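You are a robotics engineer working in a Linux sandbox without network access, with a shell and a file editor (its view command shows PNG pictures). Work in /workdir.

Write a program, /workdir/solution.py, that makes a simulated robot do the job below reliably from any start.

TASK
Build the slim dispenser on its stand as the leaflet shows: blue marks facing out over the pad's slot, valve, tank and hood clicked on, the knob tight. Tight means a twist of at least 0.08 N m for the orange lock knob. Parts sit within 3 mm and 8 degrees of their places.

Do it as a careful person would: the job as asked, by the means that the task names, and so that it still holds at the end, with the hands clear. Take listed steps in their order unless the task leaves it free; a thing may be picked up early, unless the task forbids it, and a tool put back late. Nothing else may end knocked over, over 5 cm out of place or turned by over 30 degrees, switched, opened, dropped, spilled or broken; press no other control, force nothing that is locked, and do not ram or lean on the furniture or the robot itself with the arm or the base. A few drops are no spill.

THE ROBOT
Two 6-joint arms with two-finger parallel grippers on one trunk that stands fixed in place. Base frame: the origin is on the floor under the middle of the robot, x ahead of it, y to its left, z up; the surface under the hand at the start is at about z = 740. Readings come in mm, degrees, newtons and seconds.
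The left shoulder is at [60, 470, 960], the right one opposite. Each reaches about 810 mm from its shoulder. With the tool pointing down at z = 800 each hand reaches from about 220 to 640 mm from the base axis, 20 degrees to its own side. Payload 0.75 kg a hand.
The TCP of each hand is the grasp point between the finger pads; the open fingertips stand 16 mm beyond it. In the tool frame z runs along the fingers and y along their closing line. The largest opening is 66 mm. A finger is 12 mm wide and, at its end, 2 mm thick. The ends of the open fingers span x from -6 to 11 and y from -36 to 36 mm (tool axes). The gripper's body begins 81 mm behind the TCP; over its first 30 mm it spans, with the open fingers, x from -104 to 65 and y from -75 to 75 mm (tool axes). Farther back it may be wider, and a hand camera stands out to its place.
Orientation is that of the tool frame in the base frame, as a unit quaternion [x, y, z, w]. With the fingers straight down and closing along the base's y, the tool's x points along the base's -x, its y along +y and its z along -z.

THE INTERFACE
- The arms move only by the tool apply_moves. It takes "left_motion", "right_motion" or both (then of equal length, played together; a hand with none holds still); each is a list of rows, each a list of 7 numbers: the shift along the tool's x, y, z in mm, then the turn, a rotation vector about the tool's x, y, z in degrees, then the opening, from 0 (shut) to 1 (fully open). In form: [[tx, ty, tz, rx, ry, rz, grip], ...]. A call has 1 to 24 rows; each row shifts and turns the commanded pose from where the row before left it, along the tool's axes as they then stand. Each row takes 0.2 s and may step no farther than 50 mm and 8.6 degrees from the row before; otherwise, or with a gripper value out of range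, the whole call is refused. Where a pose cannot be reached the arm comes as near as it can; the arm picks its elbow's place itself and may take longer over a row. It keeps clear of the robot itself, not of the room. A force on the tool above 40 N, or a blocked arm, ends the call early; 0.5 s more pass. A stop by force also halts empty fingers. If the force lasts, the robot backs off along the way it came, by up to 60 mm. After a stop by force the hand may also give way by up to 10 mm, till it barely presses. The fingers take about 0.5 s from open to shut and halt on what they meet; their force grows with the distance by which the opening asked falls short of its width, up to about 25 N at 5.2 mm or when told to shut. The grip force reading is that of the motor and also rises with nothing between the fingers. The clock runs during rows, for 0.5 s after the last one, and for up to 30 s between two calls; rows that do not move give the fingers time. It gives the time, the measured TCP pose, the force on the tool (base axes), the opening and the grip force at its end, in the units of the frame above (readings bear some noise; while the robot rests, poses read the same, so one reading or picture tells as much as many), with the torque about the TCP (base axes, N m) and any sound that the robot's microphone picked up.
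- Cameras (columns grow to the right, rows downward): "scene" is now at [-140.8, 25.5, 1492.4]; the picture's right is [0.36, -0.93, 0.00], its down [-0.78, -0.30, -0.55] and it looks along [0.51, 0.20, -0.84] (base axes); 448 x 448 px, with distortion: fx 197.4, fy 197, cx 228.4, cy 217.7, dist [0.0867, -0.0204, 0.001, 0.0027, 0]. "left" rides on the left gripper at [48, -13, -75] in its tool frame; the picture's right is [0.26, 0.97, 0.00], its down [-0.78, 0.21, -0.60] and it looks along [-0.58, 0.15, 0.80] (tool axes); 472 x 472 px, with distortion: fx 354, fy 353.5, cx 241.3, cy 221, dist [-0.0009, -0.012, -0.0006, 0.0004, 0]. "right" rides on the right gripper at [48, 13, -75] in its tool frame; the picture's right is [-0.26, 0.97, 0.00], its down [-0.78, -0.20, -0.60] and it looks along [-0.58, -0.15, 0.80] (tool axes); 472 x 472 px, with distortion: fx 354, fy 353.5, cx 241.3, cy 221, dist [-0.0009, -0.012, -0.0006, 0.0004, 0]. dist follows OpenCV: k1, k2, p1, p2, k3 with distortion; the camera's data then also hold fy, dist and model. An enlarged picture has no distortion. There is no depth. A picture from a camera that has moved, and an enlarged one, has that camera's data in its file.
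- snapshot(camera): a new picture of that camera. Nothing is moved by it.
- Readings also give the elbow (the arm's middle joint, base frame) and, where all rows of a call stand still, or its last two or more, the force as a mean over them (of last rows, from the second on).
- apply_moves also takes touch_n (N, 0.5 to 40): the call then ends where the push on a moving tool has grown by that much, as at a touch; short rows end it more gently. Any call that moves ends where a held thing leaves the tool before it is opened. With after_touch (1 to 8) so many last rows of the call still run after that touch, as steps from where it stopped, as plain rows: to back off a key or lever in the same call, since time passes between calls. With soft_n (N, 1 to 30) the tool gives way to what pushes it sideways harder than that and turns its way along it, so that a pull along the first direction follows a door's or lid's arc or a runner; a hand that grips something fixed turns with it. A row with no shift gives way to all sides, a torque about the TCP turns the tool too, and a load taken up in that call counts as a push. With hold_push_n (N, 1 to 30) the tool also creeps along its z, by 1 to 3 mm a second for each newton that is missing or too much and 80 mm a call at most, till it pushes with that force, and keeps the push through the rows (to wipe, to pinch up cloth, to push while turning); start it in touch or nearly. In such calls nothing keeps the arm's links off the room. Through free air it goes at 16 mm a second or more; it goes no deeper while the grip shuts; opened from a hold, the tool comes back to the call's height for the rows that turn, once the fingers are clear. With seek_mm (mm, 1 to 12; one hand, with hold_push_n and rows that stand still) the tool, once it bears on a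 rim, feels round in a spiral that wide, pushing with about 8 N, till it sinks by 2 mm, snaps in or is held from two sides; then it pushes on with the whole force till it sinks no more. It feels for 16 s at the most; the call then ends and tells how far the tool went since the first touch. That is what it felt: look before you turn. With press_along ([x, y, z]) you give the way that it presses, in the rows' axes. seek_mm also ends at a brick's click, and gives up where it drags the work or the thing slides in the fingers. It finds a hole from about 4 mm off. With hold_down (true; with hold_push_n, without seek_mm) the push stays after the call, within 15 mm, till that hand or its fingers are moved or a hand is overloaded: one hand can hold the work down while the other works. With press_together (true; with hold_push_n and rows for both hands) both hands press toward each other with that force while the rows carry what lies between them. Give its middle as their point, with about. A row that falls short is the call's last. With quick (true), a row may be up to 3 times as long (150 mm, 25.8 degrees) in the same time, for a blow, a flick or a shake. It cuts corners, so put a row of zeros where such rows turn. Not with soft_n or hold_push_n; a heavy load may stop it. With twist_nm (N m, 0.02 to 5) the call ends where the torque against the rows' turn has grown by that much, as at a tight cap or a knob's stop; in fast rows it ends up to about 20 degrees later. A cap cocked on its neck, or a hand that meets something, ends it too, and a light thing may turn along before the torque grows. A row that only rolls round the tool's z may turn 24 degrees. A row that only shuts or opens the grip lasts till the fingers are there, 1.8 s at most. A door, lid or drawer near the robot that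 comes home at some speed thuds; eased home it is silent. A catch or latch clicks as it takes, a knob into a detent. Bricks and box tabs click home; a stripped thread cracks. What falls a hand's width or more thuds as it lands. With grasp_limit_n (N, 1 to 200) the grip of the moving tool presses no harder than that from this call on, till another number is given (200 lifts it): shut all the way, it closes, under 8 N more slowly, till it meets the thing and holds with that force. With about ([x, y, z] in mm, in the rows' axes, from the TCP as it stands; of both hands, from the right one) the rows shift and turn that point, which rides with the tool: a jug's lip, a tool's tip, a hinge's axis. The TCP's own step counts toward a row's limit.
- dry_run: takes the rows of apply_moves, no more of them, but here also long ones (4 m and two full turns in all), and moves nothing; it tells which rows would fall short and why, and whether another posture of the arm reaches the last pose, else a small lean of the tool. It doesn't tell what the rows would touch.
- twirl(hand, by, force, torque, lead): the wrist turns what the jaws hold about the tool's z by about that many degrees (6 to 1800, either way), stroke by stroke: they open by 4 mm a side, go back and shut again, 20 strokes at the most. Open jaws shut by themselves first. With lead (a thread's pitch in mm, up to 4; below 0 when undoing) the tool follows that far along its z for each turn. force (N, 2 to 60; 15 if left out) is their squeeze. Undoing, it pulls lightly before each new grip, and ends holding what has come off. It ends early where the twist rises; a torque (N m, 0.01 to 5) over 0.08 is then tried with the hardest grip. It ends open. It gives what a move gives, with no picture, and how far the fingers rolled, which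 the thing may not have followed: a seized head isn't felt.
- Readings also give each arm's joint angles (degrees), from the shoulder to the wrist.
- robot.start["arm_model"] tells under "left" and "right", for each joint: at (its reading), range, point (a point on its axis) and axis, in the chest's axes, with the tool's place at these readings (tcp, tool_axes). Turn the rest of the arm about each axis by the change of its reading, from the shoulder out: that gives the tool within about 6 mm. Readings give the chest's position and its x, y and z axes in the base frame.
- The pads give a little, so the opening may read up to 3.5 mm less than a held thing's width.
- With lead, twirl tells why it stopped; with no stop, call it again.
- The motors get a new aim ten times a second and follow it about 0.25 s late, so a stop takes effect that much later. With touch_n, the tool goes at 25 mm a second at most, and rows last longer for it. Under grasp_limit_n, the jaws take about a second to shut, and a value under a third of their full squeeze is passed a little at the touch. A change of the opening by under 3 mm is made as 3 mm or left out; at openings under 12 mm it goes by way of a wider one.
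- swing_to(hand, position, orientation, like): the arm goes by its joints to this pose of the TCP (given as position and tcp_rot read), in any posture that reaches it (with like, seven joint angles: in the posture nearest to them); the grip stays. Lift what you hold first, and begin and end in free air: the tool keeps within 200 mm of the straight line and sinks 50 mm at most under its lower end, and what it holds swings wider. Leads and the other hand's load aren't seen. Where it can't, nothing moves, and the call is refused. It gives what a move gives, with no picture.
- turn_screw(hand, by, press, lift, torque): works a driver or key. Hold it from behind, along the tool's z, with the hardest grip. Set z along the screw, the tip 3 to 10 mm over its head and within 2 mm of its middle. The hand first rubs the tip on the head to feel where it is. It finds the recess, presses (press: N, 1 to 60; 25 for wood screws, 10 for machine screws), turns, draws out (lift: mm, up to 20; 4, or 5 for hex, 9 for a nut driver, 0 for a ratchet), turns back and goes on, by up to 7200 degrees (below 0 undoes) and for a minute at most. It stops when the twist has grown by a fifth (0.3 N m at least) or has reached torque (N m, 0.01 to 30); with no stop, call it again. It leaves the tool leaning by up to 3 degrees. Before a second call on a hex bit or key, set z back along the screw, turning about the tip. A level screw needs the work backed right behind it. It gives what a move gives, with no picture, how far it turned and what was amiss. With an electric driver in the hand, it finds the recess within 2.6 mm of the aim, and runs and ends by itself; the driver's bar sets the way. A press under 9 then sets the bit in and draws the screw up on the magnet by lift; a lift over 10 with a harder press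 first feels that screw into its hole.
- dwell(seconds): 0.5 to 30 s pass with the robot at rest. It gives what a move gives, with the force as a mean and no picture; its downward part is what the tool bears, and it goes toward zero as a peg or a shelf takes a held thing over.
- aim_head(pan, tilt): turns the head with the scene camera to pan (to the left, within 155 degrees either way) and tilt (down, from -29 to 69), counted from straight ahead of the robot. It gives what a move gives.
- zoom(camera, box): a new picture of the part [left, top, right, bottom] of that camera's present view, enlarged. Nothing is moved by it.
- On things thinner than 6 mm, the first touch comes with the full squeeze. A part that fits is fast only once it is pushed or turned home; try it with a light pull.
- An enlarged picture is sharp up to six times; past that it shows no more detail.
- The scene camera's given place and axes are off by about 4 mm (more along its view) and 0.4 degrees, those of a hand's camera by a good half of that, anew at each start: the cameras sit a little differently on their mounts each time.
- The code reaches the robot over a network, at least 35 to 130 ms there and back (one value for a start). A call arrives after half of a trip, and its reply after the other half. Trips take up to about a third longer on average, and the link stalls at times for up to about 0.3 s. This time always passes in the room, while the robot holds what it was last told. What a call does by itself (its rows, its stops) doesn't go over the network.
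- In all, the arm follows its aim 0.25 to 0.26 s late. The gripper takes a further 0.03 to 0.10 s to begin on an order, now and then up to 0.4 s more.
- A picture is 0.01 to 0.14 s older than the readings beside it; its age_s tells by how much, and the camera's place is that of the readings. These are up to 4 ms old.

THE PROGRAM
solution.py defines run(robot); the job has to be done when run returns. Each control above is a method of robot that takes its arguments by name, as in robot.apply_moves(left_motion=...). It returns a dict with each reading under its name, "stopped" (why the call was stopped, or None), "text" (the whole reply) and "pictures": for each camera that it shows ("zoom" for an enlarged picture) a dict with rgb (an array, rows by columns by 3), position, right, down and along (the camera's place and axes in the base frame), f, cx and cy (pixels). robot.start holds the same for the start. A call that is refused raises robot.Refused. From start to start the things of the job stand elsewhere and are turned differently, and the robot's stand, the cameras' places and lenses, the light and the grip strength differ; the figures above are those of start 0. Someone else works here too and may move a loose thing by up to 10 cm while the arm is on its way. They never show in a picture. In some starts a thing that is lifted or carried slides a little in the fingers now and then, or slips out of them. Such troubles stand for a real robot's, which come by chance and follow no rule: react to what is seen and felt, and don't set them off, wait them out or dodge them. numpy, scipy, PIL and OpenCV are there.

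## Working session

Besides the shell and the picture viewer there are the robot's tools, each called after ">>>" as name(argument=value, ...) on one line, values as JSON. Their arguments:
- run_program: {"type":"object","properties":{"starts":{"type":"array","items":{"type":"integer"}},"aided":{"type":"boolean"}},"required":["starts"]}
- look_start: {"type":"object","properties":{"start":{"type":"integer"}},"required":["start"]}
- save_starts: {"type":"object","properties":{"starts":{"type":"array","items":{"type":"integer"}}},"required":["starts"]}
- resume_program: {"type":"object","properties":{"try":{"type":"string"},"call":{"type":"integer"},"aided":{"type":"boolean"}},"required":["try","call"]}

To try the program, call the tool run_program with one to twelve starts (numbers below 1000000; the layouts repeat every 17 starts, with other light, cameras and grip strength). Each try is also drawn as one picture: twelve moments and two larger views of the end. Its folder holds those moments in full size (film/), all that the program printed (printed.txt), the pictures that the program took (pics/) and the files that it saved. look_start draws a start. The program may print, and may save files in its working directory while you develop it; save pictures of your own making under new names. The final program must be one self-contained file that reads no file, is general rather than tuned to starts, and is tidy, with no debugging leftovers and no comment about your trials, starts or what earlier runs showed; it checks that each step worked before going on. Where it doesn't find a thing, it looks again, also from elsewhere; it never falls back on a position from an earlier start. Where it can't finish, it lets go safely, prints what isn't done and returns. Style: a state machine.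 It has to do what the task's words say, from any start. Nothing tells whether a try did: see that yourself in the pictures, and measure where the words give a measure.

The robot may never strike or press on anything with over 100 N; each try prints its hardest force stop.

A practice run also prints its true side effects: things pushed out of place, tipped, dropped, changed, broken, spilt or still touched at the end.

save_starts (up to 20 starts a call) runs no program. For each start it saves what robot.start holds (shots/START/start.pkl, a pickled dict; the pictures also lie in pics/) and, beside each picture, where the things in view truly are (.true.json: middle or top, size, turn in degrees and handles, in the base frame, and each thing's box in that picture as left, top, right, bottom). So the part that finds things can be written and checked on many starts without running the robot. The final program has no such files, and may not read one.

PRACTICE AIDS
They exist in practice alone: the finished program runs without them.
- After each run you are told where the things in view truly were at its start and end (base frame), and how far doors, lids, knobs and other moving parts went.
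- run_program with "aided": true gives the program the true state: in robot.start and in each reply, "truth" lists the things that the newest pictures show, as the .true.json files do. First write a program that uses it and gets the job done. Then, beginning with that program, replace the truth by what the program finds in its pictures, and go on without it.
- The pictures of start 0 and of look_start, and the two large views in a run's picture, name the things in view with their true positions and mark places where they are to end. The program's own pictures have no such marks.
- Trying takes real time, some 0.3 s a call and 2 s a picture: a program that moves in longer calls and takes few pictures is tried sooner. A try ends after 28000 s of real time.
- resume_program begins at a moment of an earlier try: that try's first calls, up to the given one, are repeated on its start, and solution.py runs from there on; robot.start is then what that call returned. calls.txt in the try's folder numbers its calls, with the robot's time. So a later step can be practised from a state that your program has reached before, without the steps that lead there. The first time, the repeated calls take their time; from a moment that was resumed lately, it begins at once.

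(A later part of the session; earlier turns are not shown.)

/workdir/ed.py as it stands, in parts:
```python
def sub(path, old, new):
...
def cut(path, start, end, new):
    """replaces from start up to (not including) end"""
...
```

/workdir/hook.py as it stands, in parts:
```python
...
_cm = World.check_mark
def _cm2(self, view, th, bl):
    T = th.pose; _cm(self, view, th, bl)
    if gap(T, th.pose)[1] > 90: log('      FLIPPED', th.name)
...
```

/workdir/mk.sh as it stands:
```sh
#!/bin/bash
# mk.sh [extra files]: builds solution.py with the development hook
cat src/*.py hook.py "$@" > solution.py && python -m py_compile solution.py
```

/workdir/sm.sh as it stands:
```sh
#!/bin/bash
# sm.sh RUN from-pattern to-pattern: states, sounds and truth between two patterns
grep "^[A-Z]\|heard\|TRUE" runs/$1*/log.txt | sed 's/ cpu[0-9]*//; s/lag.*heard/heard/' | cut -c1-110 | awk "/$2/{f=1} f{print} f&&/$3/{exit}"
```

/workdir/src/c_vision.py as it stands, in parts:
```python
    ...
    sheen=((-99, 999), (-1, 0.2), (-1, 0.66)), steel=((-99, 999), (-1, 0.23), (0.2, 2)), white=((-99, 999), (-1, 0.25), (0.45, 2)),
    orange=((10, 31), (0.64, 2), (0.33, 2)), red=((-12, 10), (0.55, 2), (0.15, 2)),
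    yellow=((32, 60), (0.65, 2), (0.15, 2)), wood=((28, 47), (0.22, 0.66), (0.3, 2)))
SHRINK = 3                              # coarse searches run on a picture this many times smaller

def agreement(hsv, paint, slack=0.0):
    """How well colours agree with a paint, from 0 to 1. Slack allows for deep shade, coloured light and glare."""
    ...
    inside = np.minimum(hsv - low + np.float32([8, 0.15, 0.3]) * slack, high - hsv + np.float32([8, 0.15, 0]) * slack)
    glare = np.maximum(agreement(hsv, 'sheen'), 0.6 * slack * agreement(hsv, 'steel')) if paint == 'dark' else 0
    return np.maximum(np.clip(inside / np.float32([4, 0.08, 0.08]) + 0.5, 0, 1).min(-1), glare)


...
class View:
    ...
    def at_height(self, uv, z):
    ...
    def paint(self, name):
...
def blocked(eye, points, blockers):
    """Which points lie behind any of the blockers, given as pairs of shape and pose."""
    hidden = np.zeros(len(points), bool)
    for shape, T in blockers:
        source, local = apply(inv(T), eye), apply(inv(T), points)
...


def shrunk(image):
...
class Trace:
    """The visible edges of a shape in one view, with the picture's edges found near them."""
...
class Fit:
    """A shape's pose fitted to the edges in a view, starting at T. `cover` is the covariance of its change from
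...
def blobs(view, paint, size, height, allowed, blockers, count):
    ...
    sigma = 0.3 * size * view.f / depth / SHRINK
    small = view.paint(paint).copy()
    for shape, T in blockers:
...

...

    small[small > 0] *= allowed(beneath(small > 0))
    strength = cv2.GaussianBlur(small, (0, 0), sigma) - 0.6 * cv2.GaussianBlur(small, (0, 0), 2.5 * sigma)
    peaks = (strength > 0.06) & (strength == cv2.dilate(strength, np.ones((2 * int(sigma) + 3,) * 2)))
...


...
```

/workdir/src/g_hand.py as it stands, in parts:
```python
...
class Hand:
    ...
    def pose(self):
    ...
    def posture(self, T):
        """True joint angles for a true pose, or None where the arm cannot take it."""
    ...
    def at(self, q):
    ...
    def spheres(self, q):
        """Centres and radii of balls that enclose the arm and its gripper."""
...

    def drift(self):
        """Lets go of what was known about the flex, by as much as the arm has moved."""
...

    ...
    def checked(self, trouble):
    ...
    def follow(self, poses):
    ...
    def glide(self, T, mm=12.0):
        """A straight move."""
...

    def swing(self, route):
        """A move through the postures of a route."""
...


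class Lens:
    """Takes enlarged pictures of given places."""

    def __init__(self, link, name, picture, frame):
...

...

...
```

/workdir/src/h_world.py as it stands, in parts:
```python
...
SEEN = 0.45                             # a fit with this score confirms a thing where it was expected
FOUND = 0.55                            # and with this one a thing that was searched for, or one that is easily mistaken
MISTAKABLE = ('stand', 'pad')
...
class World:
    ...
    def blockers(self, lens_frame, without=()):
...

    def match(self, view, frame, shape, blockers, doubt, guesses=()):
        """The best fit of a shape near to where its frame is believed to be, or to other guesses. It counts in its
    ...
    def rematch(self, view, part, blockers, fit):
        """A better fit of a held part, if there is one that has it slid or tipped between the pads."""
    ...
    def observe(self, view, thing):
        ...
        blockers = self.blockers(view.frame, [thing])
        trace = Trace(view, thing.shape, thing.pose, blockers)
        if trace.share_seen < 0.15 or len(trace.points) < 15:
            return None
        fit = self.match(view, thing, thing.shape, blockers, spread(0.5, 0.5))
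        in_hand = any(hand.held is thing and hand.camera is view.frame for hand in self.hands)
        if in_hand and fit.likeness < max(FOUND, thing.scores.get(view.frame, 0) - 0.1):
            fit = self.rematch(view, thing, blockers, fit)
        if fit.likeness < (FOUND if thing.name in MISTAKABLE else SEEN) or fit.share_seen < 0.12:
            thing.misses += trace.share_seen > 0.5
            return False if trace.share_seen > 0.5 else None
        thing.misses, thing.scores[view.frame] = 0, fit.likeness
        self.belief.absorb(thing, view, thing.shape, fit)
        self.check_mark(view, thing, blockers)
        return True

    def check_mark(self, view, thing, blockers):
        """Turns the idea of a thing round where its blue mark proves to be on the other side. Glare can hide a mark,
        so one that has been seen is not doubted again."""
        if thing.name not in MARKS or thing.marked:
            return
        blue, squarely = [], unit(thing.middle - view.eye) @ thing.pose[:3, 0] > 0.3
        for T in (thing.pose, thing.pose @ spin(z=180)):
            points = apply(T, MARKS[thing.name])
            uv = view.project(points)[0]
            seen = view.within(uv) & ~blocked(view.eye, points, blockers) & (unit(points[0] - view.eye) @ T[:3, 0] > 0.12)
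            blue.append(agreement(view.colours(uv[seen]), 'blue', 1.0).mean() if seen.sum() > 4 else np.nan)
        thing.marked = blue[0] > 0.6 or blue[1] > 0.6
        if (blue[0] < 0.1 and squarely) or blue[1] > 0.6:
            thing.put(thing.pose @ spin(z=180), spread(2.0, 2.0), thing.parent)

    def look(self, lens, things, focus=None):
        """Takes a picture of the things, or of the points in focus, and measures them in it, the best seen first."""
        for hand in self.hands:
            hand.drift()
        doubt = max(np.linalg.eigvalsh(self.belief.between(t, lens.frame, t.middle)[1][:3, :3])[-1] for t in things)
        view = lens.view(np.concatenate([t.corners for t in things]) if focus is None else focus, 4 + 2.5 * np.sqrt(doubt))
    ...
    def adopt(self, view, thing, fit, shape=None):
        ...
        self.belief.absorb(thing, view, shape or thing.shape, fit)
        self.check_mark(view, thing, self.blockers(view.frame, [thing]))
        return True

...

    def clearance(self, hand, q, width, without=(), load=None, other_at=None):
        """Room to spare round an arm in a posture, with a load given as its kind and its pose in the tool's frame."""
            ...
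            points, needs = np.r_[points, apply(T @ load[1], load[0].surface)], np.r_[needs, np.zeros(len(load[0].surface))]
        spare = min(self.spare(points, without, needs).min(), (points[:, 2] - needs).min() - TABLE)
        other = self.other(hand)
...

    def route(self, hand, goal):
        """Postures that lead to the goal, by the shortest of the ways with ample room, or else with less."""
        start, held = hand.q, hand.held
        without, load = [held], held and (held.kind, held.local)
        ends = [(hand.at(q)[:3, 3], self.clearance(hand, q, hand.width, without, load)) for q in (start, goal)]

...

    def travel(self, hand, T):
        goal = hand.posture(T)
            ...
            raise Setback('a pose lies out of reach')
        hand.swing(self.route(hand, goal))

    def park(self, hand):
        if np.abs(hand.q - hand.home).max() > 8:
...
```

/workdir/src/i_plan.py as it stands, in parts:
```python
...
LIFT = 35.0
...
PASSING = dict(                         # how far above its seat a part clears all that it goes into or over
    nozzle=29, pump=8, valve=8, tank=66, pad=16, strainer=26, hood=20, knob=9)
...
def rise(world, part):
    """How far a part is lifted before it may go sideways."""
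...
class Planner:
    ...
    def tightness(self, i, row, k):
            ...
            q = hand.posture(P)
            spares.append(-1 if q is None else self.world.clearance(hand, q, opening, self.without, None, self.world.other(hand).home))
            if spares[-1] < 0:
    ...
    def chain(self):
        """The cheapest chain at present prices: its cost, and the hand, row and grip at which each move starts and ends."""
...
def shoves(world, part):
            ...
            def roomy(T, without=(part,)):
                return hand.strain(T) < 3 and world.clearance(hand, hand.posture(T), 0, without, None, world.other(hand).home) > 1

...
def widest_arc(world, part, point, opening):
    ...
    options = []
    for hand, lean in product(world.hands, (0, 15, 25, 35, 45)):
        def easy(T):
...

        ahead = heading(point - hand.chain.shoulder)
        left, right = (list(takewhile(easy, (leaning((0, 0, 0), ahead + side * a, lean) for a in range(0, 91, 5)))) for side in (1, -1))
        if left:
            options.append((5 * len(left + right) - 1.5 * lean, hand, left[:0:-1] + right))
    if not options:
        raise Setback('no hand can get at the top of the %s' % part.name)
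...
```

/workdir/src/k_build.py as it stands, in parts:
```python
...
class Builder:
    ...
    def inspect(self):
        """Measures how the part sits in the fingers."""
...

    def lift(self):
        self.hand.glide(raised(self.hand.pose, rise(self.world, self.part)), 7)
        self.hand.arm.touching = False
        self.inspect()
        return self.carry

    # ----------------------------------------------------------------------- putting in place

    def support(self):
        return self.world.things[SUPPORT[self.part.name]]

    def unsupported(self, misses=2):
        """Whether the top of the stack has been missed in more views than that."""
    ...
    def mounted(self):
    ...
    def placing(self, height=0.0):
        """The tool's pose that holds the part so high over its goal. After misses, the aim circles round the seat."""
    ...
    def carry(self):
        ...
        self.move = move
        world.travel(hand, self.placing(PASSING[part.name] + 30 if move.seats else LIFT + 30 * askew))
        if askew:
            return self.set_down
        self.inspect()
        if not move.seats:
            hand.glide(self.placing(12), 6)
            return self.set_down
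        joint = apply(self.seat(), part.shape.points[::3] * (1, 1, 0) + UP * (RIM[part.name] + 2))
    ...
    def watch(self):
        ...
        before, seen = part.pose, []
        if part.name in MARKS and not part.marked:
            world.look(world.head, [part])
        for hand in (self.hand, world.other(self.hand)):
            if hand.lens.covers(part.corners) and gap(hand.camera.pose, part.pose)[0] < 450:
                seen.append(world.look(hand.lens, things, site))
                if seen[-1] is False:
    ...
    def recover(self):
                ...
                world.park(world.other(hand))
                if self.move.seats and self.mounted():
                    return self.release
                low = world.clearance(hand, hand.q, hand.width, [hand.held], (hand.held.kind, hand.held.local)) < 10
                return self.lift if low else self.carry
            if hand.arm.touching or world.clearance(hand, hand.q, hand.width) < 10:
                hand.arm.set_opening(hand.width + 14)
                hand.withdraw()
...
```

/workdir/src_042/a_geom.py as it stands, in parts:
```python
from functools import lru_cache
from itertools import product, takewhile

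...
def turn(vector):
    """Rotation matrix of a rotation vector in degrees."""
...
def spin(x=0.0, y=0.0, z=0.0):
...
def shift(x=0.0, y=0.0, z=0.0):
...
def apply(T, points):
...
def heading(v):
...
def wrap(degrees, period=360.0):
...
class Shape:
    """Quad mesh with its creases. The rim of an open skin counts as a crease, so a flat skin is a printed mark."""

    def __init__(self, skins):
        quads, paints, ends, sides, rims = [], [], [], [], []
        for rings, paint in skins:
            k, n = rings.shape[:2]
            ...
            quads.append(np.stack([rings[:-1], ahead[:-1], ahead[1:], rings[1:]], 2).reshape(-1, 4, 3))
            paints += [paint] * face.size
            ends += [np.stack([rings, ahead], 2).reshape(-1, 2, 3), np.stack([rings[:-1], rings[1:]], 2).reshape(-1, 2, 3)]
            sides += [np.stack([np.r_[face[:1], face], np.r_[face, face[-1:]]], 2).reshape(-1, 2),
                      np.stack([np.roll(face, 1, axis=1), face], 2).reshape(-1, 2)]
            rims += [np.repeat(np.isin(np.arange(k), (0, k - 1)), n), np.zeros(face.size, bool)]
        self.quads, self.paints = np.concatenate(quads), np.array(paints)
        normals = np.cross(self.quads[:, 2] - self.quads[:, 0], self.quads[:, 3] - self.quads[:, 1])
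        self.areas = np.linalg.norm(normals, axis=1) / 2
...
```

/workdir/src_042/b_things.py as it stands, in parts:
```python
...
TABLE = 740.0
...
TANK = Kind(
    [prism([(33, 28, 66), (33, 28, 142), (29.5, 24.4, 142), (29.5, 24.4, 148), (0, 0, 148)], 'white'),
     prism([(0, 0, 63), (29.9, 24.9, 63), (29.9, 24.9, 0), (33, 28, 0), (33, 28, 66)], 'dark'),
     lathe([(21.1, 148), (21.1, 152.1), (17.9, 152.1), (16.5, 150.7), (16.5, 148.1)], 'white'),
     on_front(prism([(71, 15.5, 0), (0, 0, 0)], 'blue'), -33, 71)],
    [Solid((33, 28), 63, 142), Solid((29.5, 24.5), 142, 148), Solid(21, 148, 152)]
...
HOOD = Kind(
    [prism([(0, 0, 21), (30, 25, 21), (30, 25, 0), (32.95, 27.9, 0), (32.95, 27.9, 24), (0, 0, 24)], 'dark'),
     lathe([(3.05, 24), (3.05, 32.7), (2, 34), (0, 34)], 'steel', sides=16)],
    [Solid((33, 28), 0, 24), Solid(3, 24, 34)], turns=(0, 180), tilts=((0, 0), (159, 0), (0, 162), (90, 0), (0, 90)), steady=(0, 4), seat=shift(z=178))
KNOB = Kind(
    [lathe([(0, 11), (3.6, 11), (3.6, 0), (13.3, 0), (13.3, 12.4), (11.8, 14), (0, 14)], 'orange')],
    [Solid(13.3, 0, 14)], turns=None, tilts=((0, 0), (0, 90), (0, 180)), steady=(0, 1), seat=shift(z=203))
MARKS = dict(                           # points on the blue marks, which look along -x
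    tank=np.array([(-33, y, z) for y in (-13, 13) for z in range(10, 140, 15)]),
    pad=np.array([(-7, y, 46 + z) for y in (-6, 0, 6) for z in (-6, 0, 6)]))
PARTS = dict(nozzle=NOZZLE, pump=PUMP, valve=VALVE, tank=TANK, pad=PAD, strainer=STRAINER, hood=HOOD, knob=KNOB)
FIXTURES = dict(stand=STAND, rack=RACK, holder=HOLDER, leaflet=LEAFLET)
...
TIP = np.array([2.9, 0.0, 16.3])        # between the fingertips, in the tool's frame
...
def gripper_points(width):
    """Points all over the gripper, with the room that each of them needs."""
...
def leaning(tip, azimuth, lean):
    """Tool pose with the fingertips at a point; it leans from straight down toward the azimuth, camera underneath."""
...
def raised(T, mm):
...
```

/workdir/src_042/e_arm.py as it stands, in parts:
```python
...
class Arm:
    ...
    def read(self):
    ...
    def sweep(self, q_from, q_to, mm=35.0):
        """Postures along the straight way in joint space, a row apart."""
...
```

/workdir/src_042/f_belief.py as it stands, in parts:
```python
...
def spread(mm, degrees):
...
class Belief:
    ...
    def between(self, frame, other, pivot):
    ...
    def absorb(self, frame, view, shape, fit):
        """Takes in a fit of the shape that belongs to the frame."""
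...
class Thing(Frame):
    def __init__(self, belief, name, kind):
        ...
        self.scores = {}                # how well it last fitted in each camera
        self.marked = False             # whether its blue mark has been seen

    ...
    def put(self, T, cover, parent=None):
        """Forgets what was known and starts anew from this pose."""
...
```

```bash
cd /workdir && for f in runs/04[4-9]*/log.txt runs/052*/log.txt runs/058*/log.txt; do awk '/^CLICK hood/{c=$0; sub(/ cpu.*/,"",c); sub(/CLICK hood /,"",c)} /^RELEASE hood/{if(c){r=$0; sub(/ cpu.*/,"",r); sub(/RELEASE hood /,"",r); n=FILENAME; sub(/runs./,"",n); sub(/.log.txt/,"",n); sub(/_start/,":",n); print n, c, "->", r; c=""}}' $f; done; for f in runs/058*/log.txt; do echo -n "$(grep -c '^INSERT hood' $f) "; done
```

```text
045:8 [1.2 3.  2.6] 2 0 -> [1.8 1.3 1.7] 2 0
046:38 [0.8 2.4 0.6] 2 1 -> [ 2.2 -0.6  0.8] 4 1
046:44 [0.5 1.4 2. ] 3 1 -> [ 0.8 -0.7  1.5] 4 2
046:45 [0.8 1.5 1.9] 2 0 -> [ 0.9 -0.8  1.4] 3 0
046:46 [0.7 1.6 1.8] 2 1 -> [ 0.1 -1.4  1.4] 4 1
047:47 [1.  0.7 0.7] 2 0 -> [ 0.8 -0.3  0.3] 3 0
047:48 [1.4 1.6 0.6] 2 1 -> [ 0.2 -0.9  0.9] 4 2
047:50 [0.9 1.6 0.3] 3 1 -> [0.6 0.3 0.5] 4 1
052:52 [2.2 0.2 0.5] 3 1 -> [ 2.2 -0.7  0.6] 4 1
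052:55 [0.2 1.3 1.4] 2 0 -> [ 0.1 -0.4  1.2] 3 0
052:56 [1.1 1.3 1.2] 2 1 -> [ 1.  -1.2  2.4] 4 1
058:57 [1.6 2.3 0.5] 2 1 -> [ 3.1 -1.9  1.1] 3 1
058:57 [1.2 0.2 1.4] 4 2 -> [ 1.4 -2.   1.3] 5 2
058:58 [0.8 2.6 2.6] 2 0 -> [0.7 1.4 2.7] 2 0
058:59 [2.  2.7 2.5] 3 1 -> [2.3 2.7 2.7] 3 1
058:59 [2.  2.1 0.2] 3 1 -> [ 1.8 -9.3  1.9] 3 1
058:59 [2.4 1.2 1. ] 3 1 -> [ 2.1 -1.   0.7] 4 1
058:61 [0.3 0.9 0.8] 3 1 -> [0.6 0.  0.3] 4 1
058:62 [0.3 1.9 2.4] 3 1 -> [ 0.5 -1.   1.9] 4 2
058:64 [0.8 1.9 0.9] 2 0 -> [1.  0.3 1.1] 3 0
058:65 [0.5 1.  1.2] 2 1 -> [ 0.9 -1.7  0.9] 4 1
058:66 [1.3 0.4 0.8] 2 0 -> [ 1.2 -1.2  0.9] 3 0
058:67 [0.7 1.3 1.3] 2 0 -> [0.4 0.  1. ] 3 1
058:68 [0.2 1.2 1.5] 3 1 -> [ 0.2 -0.8  1.4] 4 1
2 4 10 0 3 5 0 2 21 2 2 1 
```

```bash
cd /workdir && ./sm.sh 058_start62 "^APPROACH knob" "^ZZZ" | grep -v "^RECOVER\|^SURVEY\|^PLAN\|^GRASP\|^LIFT" | head -48 | cut -c1-80
```

```text
APPROACH knob left 26.6 45 0.7 seat #539
   TRUE  knob(478, 91, 747, 0, -106)
   TRUE  knob(475, 90, 779, 0, -106)
CARRY #555
  t582 l21 at[ 459.9  -29.5 1007.7] heard: thud 
SETBACK the knob slipped out
   TRUE  knob(475, 141, 747, 180, 72)
APPROACH knob left 26.6 45 0.8 seat #563
   TRUE  knob(475, 140, 747, 178, 72)
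   TRUE  knob(474, 142, 778, 178, 72)
CARRY #577
   TRUE  knob(465, -60, 986, 179, -18)
ALIGN knob left 27.0 45 0.6 seat #581
   TRUE  knob(465, -60, 985, 179, -18)
   TRUE  knob(472, -59, 974, 178, -17)
   TRUE  knob(474, -59, 968, 177, -17)
   TRUE  knob(471, -59, 962, 178, -17)
   TRUE  knob(470, -59, 962, 178, -17)
INSERT knob [ 0.7 11.9  0.5] 5 2 #592
   TRUE  knob(471, -61, 959, 177, -17)
ALIGN knob left 27.0 45 0.6 seat #603
   TRUE  knob(471, -62, 966, 178, -17)
   TRUE  knob(471, -60, 959, 178, -17)
INSERT knob [1.5 9.9 0.6] 5 2 #612
   TRUE  knob(471, -61, 959, 177, -17)
ALIGN knob left 27.0 45 0.6 seat #621
   TRUE  knob(472, -60, 964, 178, -17)
   TRUE  knob(473, -60, 965, 178, -17)
   TRUE  knob(473, -60, 966, 178, -17)
INSERT knob [ 0.5 10.3  0.5] 5 2 #628
   TRUE  knob(470, -61, 959, 177, -17)
ALIGN knob left 27.0 45 0.6 seat #637
   TRUE  knob(473, -60, 967, 177, -17)
   TRUE  knob(472, -62, 965, 178, -20)
   TRUE  knob(472, -62, 966, 178, -20)
   TRUE  knob(471, -61, 963, 178, -20)
INSERT knob [ 0.9 13.8  0.2] 5 2 #645
   TRUE  knob(472, -61, 959, 178, -20)
SETBACK the knob does not go in
   TRUE  knob(473, -61, 996, 178, -20)
CARRY #657
   TRUE  knob(471, -62, 991, 177, -22)
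ALIGN knob left 27.0 45 0.6 seat #661
   TRUE  knob(470, -59, 975, 177, -22)
   TRUE  knob(471, -59, 970, 177, -22)
   TRUE  knob(471, -58, 962, 177, -21)
INSERT knob [ 1.2 11.2  0.6] 5 2 #676
   TRUE  knob(471, -59, 959, 176, -21)
```

```bash
cd /workdir && awk '/^APPROACH knob/{c++} c>=1&&/knob s=/{print c, $0} /^ALIGN knob/{exit}' runs/058_start62/log.txt | cut -c1-50 | tr '\n' ';' | sed 's/  */ /g'; a=$(awk '/^APPROACH knob/{c++} c==1&&/knob s=/{print $1}' runs/058_start62/log.txt | sed -n '1p;3p;7p'); b=$(awk '/^APPROACH knob/{c++} c==2&&/knob s=/{print $1}' runs/058_start62/log.txt | sed -n '1p;2p;3p;5p;7p'); python vs.py 058_start62 $a $b c4 s300
```

```text
1 208 True knob s=0.87 p=1.00 v=1.00 d=[-1.2;1 209 True knob s=0.87 p=1.00 v=1.00 d=[ 0.3;1 210 True knob s=0.88 p=1.00 v=1.00 d=[-0.1;1 211 True knob s=0.88 p=1.00 v=1.00 d=[-0.2;1 212 True knob s=0.89 p=0.99 v=0.95 d=[ 0.6;1 213 True knob s=0.88 p=0.98 v=0.96 d=[-0. ;2 215 True knob s=0.65 p=1.00 v=1.00 d=[-2.5;2 216 True knob s=0.64 p=0.74 v=1.00 d=[-1.1;2 217 True knob s=0.64 p=0.68 v=1.00 d=[-0.3;2 218 True knob s=0.66 p=0.70 v=1.00 d=[ 0.5;2 219 True knob s=0.63 p=0.64 v=0.97 d=[-0.3;2 220 True knob s=0.60 p=0.66 v=0.97 d=[-0.3;2 221 True knob s=0.71 p=0.97 v=0.96 d=[-0.2;2 222 True knob s=0.62 p=0.98 v=0.97 d=[-0.3;
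```

View /tmp/a.png

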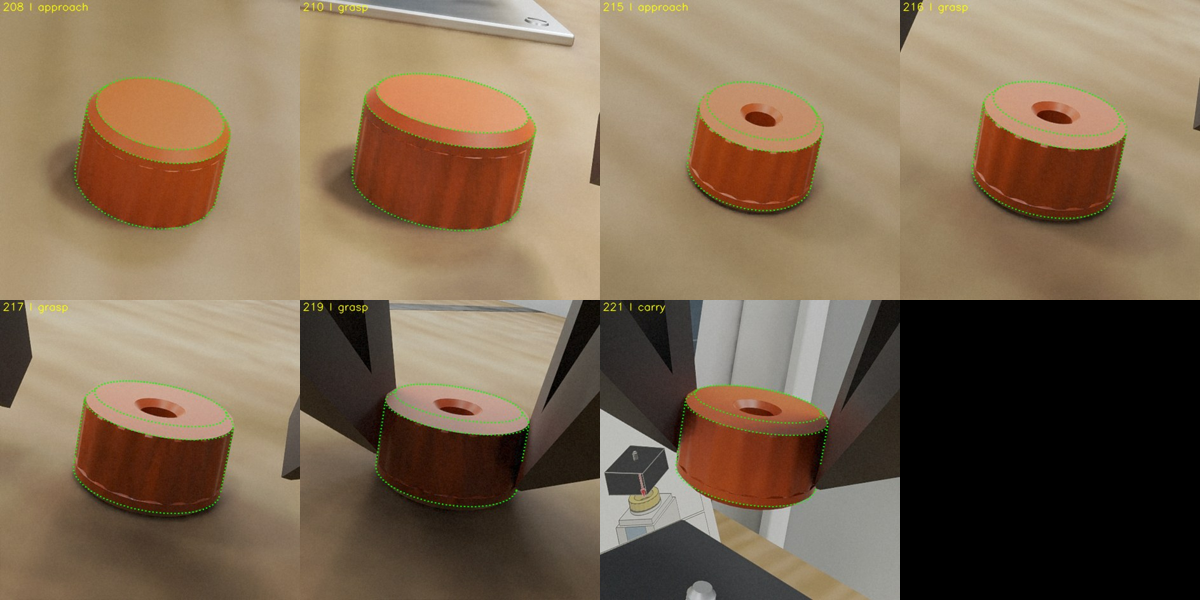

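```bash
cd /workdir && awk '/^ALIGN hood/{f=1} /^CLICK hood/{exit} f&&/ tank s=/' runs/058_start59/log.txt | awk 'NR<12||NR%5==0' | cut -c5-150; v=$(awk '/^ALIGN hood/{f=1} /^CLICK hood/{exit} f&&/True tank s=/{print $1}' runs/058_start59/log.txt | awk 'NR==1||NR==2||NR==5||NR==6||NR==20||NR==21'); python vs.py 058_start59 $v c3 s420
```

```text
  162 True tank s=0.68 p=0.96 v=0.51 d=[-0.3  2.   0.3  0.7 -0.5 -1.1]  seat[0.1 0.5 0.4] [ 0.4 -0.  -0.1]
  164 True tank s=0.66 p=0.90 v=0.44 d=[ 1.   0.   0.7 -0.2 -0.4 -0. ]  seat[0.1 0.5 0.4] [ 0.4 -0.  -0.1]
  166 True tank s=0.74 p=0.94 v=0.36 d=[ 0.6  0.1  1.1 -0.2 -0.2 -0.1]  seat[0.1 0.5 0.4] [ 0.4 -0.  -0.1]
  168 True tank s=0.80 p=1.00 v=0.31 d=[-0.4  0.1  0.1  0.2 -0.1  0. ]  seat[0.1 0.5 0.5] [ 0.4 -0.  -0.1]
  170 True tank s=0.79 p=1.00 v=0.27 d=[-0.2  0.4  0.5 -0.1 -0.1  0.1]  seat[0.2 0.5 0.5] [ 0.4 -0.1 -0.1]
  172 True tank s=0.79 p=1.00 v=0.23 d=[ 0.4  0.1  0.4 -0.1 -0.2  0. ]  seat[0.2 0.5 0.5] [ 0.4 -0.1 -0.1]
  175 True tank s=0.69 p=1.00 v=0.18 d=[-0.2 -0.3  0.7 -0.1 -0.  -0.2]  seat[0.1 0.5 0.6] [ 0.4 -0.1 -0.2]
  177 True tank s=0.82 p=1.00 v=0.28 d=[ 0.4 -0.1  0.2  0.3 -0.1  0.1]  seat[0.2 0.6 0.7] [ 0.4 -0.1 -0.1]
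  179 True tank s=0.82 p=1.00 v=0.29 d=[-0.1  0.   0.1  0.3 -0.1  0.2]  seat[0.2 0.6 0.7] [ 0.4 -0.1 -0.1]
  181 True tank s=0.81 p=1.00 v=0.29 d=[-0.2  0.1  0.2  0.2 -0.1  0.1]  seat[0.2 0.6 0.7] [ 0.4 -0.1 -0.1]
  183 True tank s=0.82 p=1.00 v=0.27 d=[ 0.   0.1  0.1  0.2 -0.1  0. ]  seat[0.2 0.6 0.7] [ 0.4 -0.1 -0.1]
  193 True tank s=0.76 p=1.00 v=0.20 d=[ 0.1 -0.1  0.1  0.1 -0.   0.1]  seat[0.4 0.5 0.8] [ 0.5 -0.2 -0.1]
  204 True tank s=0.81 p=1.00 v=0.30 d=[-0.   0.1  0.2  0.2  0.  -0. ]  seat[0.6 0.6 0.9] [ 0.6 -0.2 -0.1]
```

View /tmp/a.png

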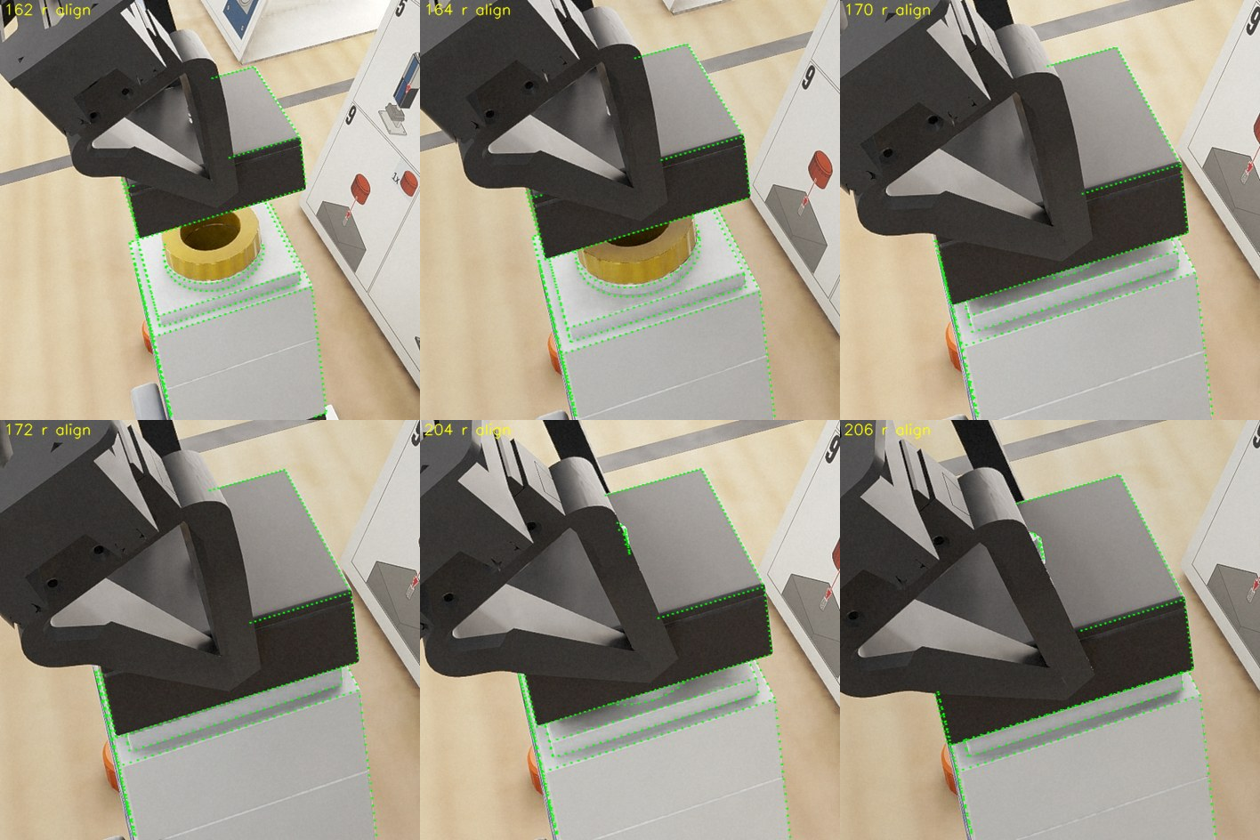

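```bash
cd /workdir && python vs.py 058_start59 161 165 171 203 c4 s320; for s in 57 58 59 61 62 64 65 66 67 68; do f=runs/058_start$s/log.txt; echo -n "$s pecks $(grep -c '^INSERT hood' $f) $(grep -m1 '^ALIGN hood' $f | cut -c11-26) tank seen: "; awk '/^ALIGN hood/{f=1} /^CLICK hood/{exit} f&&/ tank /&&$2~/True|None|False/{k=($1%2)" "$2; n[$2]++} END{for(k in n) printf "%s %d ",k,n[k]; print ""}' $f; done
```

```text
57 pecks 2  left 56.3 2 1.7 tank seen: True 8 None 6 
58 pecks 4  left 56.2 26 0. tank seen: True 16 None 16 
59 pecks 10  left 56.4 25 0. tank seen: True 24 None 26 
61 pecks 3  left 56.5 36 0. tank seen: True 14 None 14 
62 pecks 5  right 56.2 35 0 tank seen: True 24 None 14 
64 pecks 2  right 56.3 35 0 tank seen: True 10 None 10 
65 pecks 21  left 56.4 44 0. tank seen: True 138 None 28 
66 pecks 2  left 56.4 35 0. tank seen: True 11 None 9 
67 pecks 2  left 56.4 25 1. tank seen: True 16 None 2 
68 pecks 1  left 56.4 14 0. tank seen: True 6 None 6 
```

View /tmp/a.png

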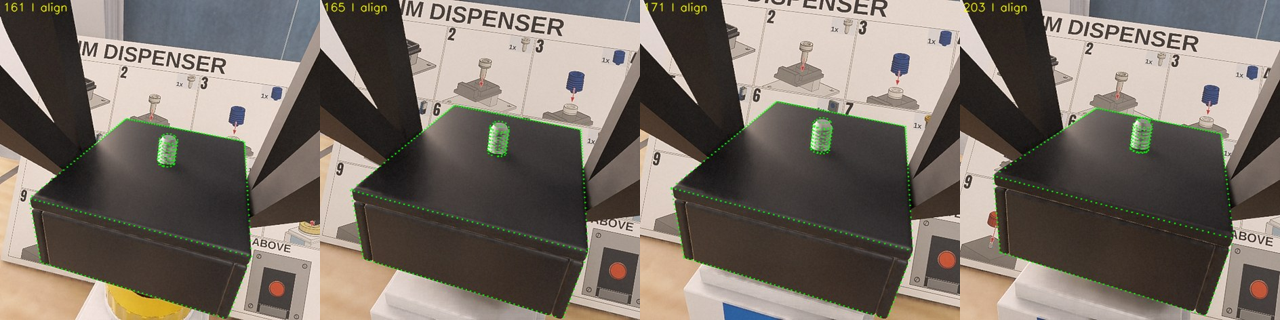

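```bash
cd /workdir && cat hp.py | head -20; python hp.py 058_start65 058_start62 058_start58 2>&1 | head -50
```

```text
"""hp.py RUN: where the hood landed at each peck"""
import sys,glob,re,numpy as np
np.set_printoptions(suppress=True,precision=1)
for r in sorted(glob.glob('runs/'+sys.argv[1]+'*')):
    print(r); ins=False; hood=tank=None; tr=''
    for l in open(r+'/log.txt'):
        if re.match('[A-Z]',l):
            if ins and hood is not None: print('  ',(hood-tank)[:3],'rot',(hood-tank)[3:5],round(((hood-tank)[5]+90)%180-90,1),tr,l.split()[0])
            ins=l.startswith('INSERT hood')
        m=re.search(r'(hood|tank) .*seat\[(.*?)\] \[(.*?)\]',l)
        if m:
            v=np.array(list(map(float,(m[2]+' '+m[3]).split())))
            if m[1]=='hood':
                if abs(v[5])>170:
                    from scipy.spatial.transform import Rotation as R
                    v[3:]=(R.from_rotvec(v[3:],degrees=True)*R.from_rotvec([0,0,180],degrees=True)).as_rotvec(degrees=True)
                hood=v
            else: tank=v
        m=re.search(r'TRUE.*hood(\(.*?\))',l)
        if m: tr=m[1]
runs/058_start65
   [ 1.3 -0.1  6.7] rot [-0.6 -1. ] 0.8 (471, 41, 941, 1) ALIGN
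   [1.5 0.8 6.8] rot [-0.6 -0.5] -0.1 (472, 41, 941, 1) ALIGN
   [-1.2  0.1  6.4] rot [-0.6 -0.4] -0.8 (470, 40, 941, 1) ALIGN
   [-0.3  1.   5. ] rot [ 0.3 -0.6] 0.1 (471, 40, 941, 1) ALIGN
   [-2.4  1.6  6.6] rot [-0.5 -0.4] -0.2 (468, 42, 942, 2) ALIGN
   [-1.1  2.2  6.5] rot [ 0.  -0.4] -0.1 (470, 41, 943, 2) ALIGN
   [-3.3 -0.6  6.8] rot [ 0.3 -0.7] -0.4 (468, 39, 943, 2) ALIGN
   [-4.6  0.3  5.4] rot [-0.  -0.7] -1.3 (467, 39, 942, 2) SETBACK
   [ 0.7 -0.5  4.3] rot [0.5 0.1] -0.7 (471, 39, 942, 0) INSERT
   [-0.4 -1.   5.5] rot [0.4 0. ] -1.3 (469, 39, 942, 1) ALIGN
   [-0.2  2.   3.6] rot [-0.4 -1.7] -0.2 (470, 41, 941, 2) ALIGN
   [-0.6  1.4  7.7] rot [-0.7 -1.5] -0.4 (470, 41, 943, 3) ALIGN
   [-1.   0.4  7. ] rot [-0.5 -0.2] -0.1 (470, 40, 943, 1) ALIGN
   [-2.9 -0.2  4.5] rot [-1.8  0. ] -0.8 (469, 39, 941, 2) ALIGN
   [-2.3  0.9  6.5] rot [0.9 1. ] -0.5 (470, 40, 942, 0) ALIGN
   [-3.5 -0.7  5. ] rot [1.  0.2] -0.3 (469, 39, 942, 1) ALIGN
   [-3.1 -0.9  6.7] rot [0.6 0. ] -1.3 (469, 39, 942, 1) SETBACK
   [ 0.3 -0.3  4.7] rot [0.1 0. ] -0.4 (471, 40, 942, 0) ALIGN
   [-1.1 -0.9  4.9] rot [ 0.2 -0.1] -0.8 (470, 40, 942, 0) ALIGN
   [-1.1  0.5  5.6] rot [-0.2 -0.6] -0.4 (469, 41, 943, 1) ALIGN
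   [-0.7 -0.1  0.9] rot [-0.8 -0.9] 0.0 (470, 40, 938, 2) CLICK
```

```bash
cd /workdir && cp -r src src_058 && python - <<'E'
from ed import *
# A: shapes and paints
sub('a','''    """Quad mesh with its creases. The rim of an open skin counts as a crease, so a flat skin is a printed mark."""

    def __init__(self, skins):
        quads, paints, ends, sides, rims = [], [], [], [], []
''','''    """Quad mesh with its creases. The rim of an open skin counts as a crease, so a flat skin is a printed mark,
    which covers the creases beneath it."""

    def __init__(self, skins):
        quads, paints, printed, ends, sides, rims = [], [], [], [], [], []
''')
sub('a','''            paints += [paint] * face.size
''','''            paints += [paint] * face.size
            printed += [k == 2 and np.ptp(rings[1], axis=0).max() < 0.1] * face.size
''')
sub('a','''        self.quads, self.paints = np.concatenate(quads), np.array(paints)
''','''        self.quads, self.paints, self.printed = np.concatenate(quads), np.array(paints), np.array(printed)
''')
sub('a','''        hidden = np.zeros(len(points), bool)
''','''        hidden, slack = np.zeros(len(points), bool), np.where(self.printed[front][col], 0.02, slack)
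''')
sub('b',"""(0, 11), (3.6, 11), (3.6, 0), (13.3, 0)""","""(0, 11), (3.4, 11), (3.4, 1.7), (5.1, 0), (13.3, 0)""")
sub('b','''PARTS = dict(''','''WAISTS = dict(pump=22, valve=13.5, knob=7)      # the heights about which these look much the same end for end
PARTS = dict(''')
sub('c',"""    orange=((10, 31), (0.64, 2), (0.33, 2)), red=""","""    orange=((10, 31), (0.64, 2), (0.33, 2)), peach=((8, 28), (0.3, 2), (0.76, 2)),
    red=""")
sub('c','''    glare = np.maximum(agreement(hsv, 'sheen'), 0.6 * slack * agreement(hsv, 'steel')) if paint == 'dark' else 0
''','''    glare = agreement(hsv, GLARED[paint]) if paint in GLARED else 0
    if paint == 'dark' and slack:
        glare = np.maximum(glare, 0.6 * agreement(hsv, 'steel'))
''')
sub('c','''SHRINK = 3 ''','''GLARED = dict(dark='sheen', orange='peach')             # what flat tops turn into under a lamp
SHRINK = 3 ''')
cut('c',"    small = view.paint(paint).copy()","    strength = cv2",'''    small = shrunk(view.paint(paint))

    def beneath(where):
        return view.at_height((np.argwhere(where)[:, ::-1] + 0.5) * SHRINK, height)

    small[small > 0] *= allowed(beneath(small > 0))
    small[small > 0] *= ~blocked(view.eye, beneath(small > 0), blockers)
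''')
# B: observing
cut('h',"        trace = Trace(view, thing.shape, thing.pose, blockers)\n        if trace.share_seen < 0.15","    def check_mark",'''        trace = Trace(view, thing.shape, thing.pose, blockers)
        enough = 0.04 if self.doubt(thing, view.frame) < 2.5 else 0.15
        if trace.share_seen < enough or len(trace.points) < 18:
            return None
        fit = self.match(view, thing, thing.shape, blockers, spread(0.5, 0.5))
        in_hand = any(hand.held is thing and hand.camera is view.frame for hand in self.hands)
        if in_hand and fit.likeness < max(FOUND, thing.scores.get(view.frame, 0) - 0.1):
            fit = self.rematch(view, thing, blockers, fit)
        if fit.likeness < (FOUND if thing.name in MISTAKABLE else SEEN) or fit.share_seen < 0.8 * enough:
            missing = trace.share_seen > 0.5 or (in_hand and fit.likeness < 0.35)
            thing.misses += missing
            return False if missing else None
        thing.misses, thing.scores[view.frame] = 0, fit.likeness
        self.belief.absorb(thing, view, thing.shape, fit)
        self.check_way(view, thing, blockers, fit)
        return True

    def check_way(self, view, thing, blockers, fit):
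        """Settles which way round a thing lies, where its outline leaves that open."""
        if thing.name in MARKS and not thing.marked:
            self.check_mark(view, thing, blockers)
        if thing.name in WAISTS and not thing.marked:
            self.check_ends(view, thing, blockers, fit)

    def check_ends(self, view, thing, blockers, fit):
        """Turns the idea of a thing end for end where it fits better so. Only a clear case seen close up is final."""
        other = Fit(view, thing.shape, fit.pose @ shift(z=2 * WAISTS[thing.name]) @ spin(x=180), spread(1.5, 3.0), blockers=blockers)
        thing.marked = abs(other.likeness - fit.likeness) > 0.12 and view.frame is not self.head.frame
        if other.likeness > fit.likeness + 0.06 and other.share_seen > 0.7 * fit.share_seen:
            thing.put(other.pose, spread(2.0, 2.0), thing.parent)

''')
sub('h','''        if thing.name not in MARKS or thing.marked:
            return
''','')
sub('h','''        self.check_mark(view, thing, self.blockers(view.frame, [thing]))
''','''        self.check_way(view, thing, self.blockers(view.frame, [thing]), fit)
''')
sub('h','''    def match(self, view''','''    def doubt(self, thing, camera):
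        """By how many mm a thing may lie off where a camera expects it."""
        return np.sqrt(np.linalg.eigvalsh(self.belief.between(thing, camera, thing.middle)[1][:3, :3])[-1])

    def match(self, view''')
cut('h',"        doubt = max(np.linalg.eigvalsh(self.belief","        shown = ",'''        margin = 4 + 2.5 * max(self.doubt(thing, lens.frame) for thing in things)
        view = lens.view(np.concatenate([thing.corners for thing in things]) if focus is None else focus, margin)
''')
sub('f',"# whether its blue mark has been seen","# whether it has been seen which way round it lies")
# C: loads that swing down
sub('g','''    def drift(self):''','''    def load(self):
        """Points all over the held part, in the tool's frame. One that is not seen where it was may have swung down
        about the fingertips, as far as to hang from them."""
        if not self.held:
            return np.zeros((0, 3))
        points = apply(self.held.local, self.held.kind.surface)
        if not self.held.misses:
            return points
        lies, down = points.mean(0) - TIP, -self.pose[2, :3]
        swing = wrap(heading(down[[2, 0]]) - heading(lies[[2, 0]]))
        return np.concatenate([(points - TIP) @ turn([0, share * swing, 0]).T + TIP for share in np.linspace(0, 1, 5)])

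    def drift(self):''')
cut('g',"    def swing(self, route):","\n\nclass Lens",'''    def swing(self, route, check=None):
        """A move through the postures of a route, in short pieces where there is something to check on the way."""
        stops = [self.arm.q] + [q - self.joints.offsets for q in route]
        postures = [q for a, b in zip(stops, stops[1:]) for q in self.arm.sweep(a, b, 22.0 if self.held else 35.0)]
        while check and len(postures) > 7:
            self.checked(self.arm.follow(postures[:5]))
            postures = postures[5:]
            check()
        self.checked(self.arm.follow(postures))
''')
cut('h',"    def clearance(self, hand, q, width","        spare = min(self.spare",'''    def clearance(self, hand, q, width, without=(), load=np.zeros((0, 3)), other_at=None):
        """Room to spare round an arm in a posture, with a load given as points in the tool's frame."""
        T = hand.at(q)
        points, needs = gripper_points(width)
        centres, radii = hand.spheres(q)
        points, needs = np.r_[apply(T, np.r_[points, load]), centres[5:12]], np.r_[needs, np.zeros(len(load)), radii[5:12]]
''')
sub('h','''    def route(self, hand, goal):''','''    def room(self, hand):
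        """Room to spare round an arm and its load where they are."""
        return self.clearance(hand, hand.q, hand.width, [hand.held], hand.load())

    def route(self, hand, goal):''')
sub('h','''        start, held = hand.q, hand.held
        without, load = [held], held and (held.kind, held.local)
''','''        start, without, load = hand.q, [hand.held], hand.load()
''')
sub('h','''    def travel(self, hand, T):''','''    def travel(self, hand, T, check=None):''')
sub('h','''        hand.swing(self.route(hand, goal))

    def park''','''        hand.swing(self.route(hand, goal), check)

    def park''')
import re
s=open('src/i_plan.py').read(); print(s.count(', None, '))
s=s.replace(', None, self.world.other',', other_at=self.world.other').replace(', None, world.other',', other_at=world.other'); open('src/i_plan.py','w').write(s)
cut('k',"    def lift(self):","    # ----------------------------------------------------------------------- putting",'''    def lift(self):
        """Lifts the part till it is clear of everything."""
        world, hand = self.world, self.hand
        for mm in (rise(world, self.part), 30, 30, 30, 30, 30):
            if hand.arm.touching or (world.room(hand) < 10 and hand.posture(raised(hand.pose, mm)) is not None):
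                hand.glide(raised(hand.pose, mm), 7)
                hand.arm.touching = False
        if self.unseen < 2:
            self.inspect()
        return self.carry

''')
sub('k','''        world.travel(hand, self.placing(PASSING[part.name] + 30 if move.seats else LIFT + 30 * askew))
        if askew:
            return self.set_down
        self.inspect()
''','''        if askew:
            world.travel(hand, self.placing(LIFT + 15 + TABLE - apply(self.placing(), hand.load())[:, 2].min()))
            return self.set_down
        world.travel(hand, self.placing(PASSING[part.name] + 30 if move.seats else LIFT), self.inspect if part.kind is TANK else None)
        self.inspect()
''')
sub('k','''                if self.move.seats and self.mounted():
                    return self.release
                low = world.clearance(hand, hand.q, hand.width, [hand.held], (hand.held.kind, hand.held.local)) < 10
                return self.lift if low else self.carry
            if hand.arm.touching or world.clearance(hand, hand.q, hand.width) < 10:
''','''                return self.release if self.move.seats and self.mounted() else self.lift
            if hand.arm.touching or world.room(hand) < 10:
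''')
# D: arcs
cut('i',"        ahead = heading(point - hand.chain.shoulder)\n        left, right","    if not options:",'''        poses = [leaning((0, 0, 0), heading(point - hand.chain.shoulder) + aside, lean) for aside in range(90, -91, -5)]
        arcs = [list(arc) for good, arc in groupby(poses, easy) if good]
        options += [(5 * len(arc) - 1.5 * lean, hand, arc) for arc in arcs]
''')
sub('i',"product(world.hands, (0, 15, 25, 35, 45)):","product(world.hands, (0, 15, 25, 35, 45, 55)):")
sub('a',"from itertools import product","from itertools import groupby, product")
# E: the head watches too
sub('k','''        if part.name in MARKS and not part.marked:
            world.look(world.head, [part])
''','''        if part.name in MARKS and not part.marked:
            world.look(world.head, [part])
        if part.kind is HOOD:
            world.look(world.head, things, np.r_[site, self.support().corners])
''')
E
grep -n "other_at=" src/i_plan.py | cut -c1-150; sed -i 's/World.check_mark\b/World.check_way/; s/def _cm2(self, view, th, bl):/def _cm2(self, view, th, bl, fit):/; s/_cm(self, view, th, bl)/_cm(self, view, th, bl, fit)/' hook.py; ./mk.sh; (python t35.py 0 > /tmp/o0 2>&1 &) ; python t35.py 1 > /tmp/o1 2>&1; sleep 15; cat /tmp/o0 /tmp/o1 | sed 's/[0-9]* [0-9]* [0-9]*s || //g'
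```

```text
5
130:            spares.append(-1 if q is None else self.world.clearance(hand, q, opening, self.without, other_at=self.world.other(hand).home))
207:                return hand.strain(T) < 3 and world.clearance(hand, hand.posture(T), 0, without, other_at=world.other(hand).home) > 1
267:                    and world.clearance(hand, hand.posture(raised(T, 10)), opening, [part], other_at=world.other(hand).home) > 2)
0 0 11s nozzle:25,180,0 tank:1,0,-180 nozzle=0.58 || 8 8 8s stand=0.62 || 10 10 12s nozzle:1,14,0 tank:0,0,-180 || 20 3 9s leaflet:92,0,0 || 24 7 10s stand=0.63 || 26 9 12s nozzle:22,180,0 nozzle=0.63 || 28 11 12s nozzle:27,180,0 || 32 15 18s nozzle:22,180,0 nozzle=0.67 || 45 11 22s nozzle:27,180,0 || 49 15 18s nozzle:22,180,0 stand=0.65 || 51 0 17s nozzle:25,180,0 || 59 8 15s knob:10,77,0 stand=0.66 strainer=0.64 knob=0.62 || 61 10 11s nozzle:1,14,0 tank:0,0,180 || 3 3 10s nozzle:30,180,0 leaflet:94,0,0 stand=0.62 nozzle=0.61 || 5 5 9s stand=0.63 || 7 7 9s stand=0.63 || 9 9 10s knob=0.63 || 17 0 11s nozzle:25,180,0 nozzle=0.61 || 25 8 9s stand=0.62 || 27 10 10s nozzle:1,15,0 tank:1,0,180 || 29 12 11s tank:2,0,-180 || 31 14 12s stand=0.66 || 33 16 16s stand=0.65 || 44 10 21s nozzle:1,14,0 tank:0,0,180 || 46 12 19s tank:1,0,180 || 50 16 20s nozzle:19,180,0 stand=0.66 nozzle=0.65 || 54 3 15s leaflet:91,0,0 || 58 7 14s stand=0.60 || 60 9 15s nozzle:21,180,0 || 62 11 14s nozzle:26,180,0 || 68 0 11s nozzle:83,74,0 nozzle=0.62 || 
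```

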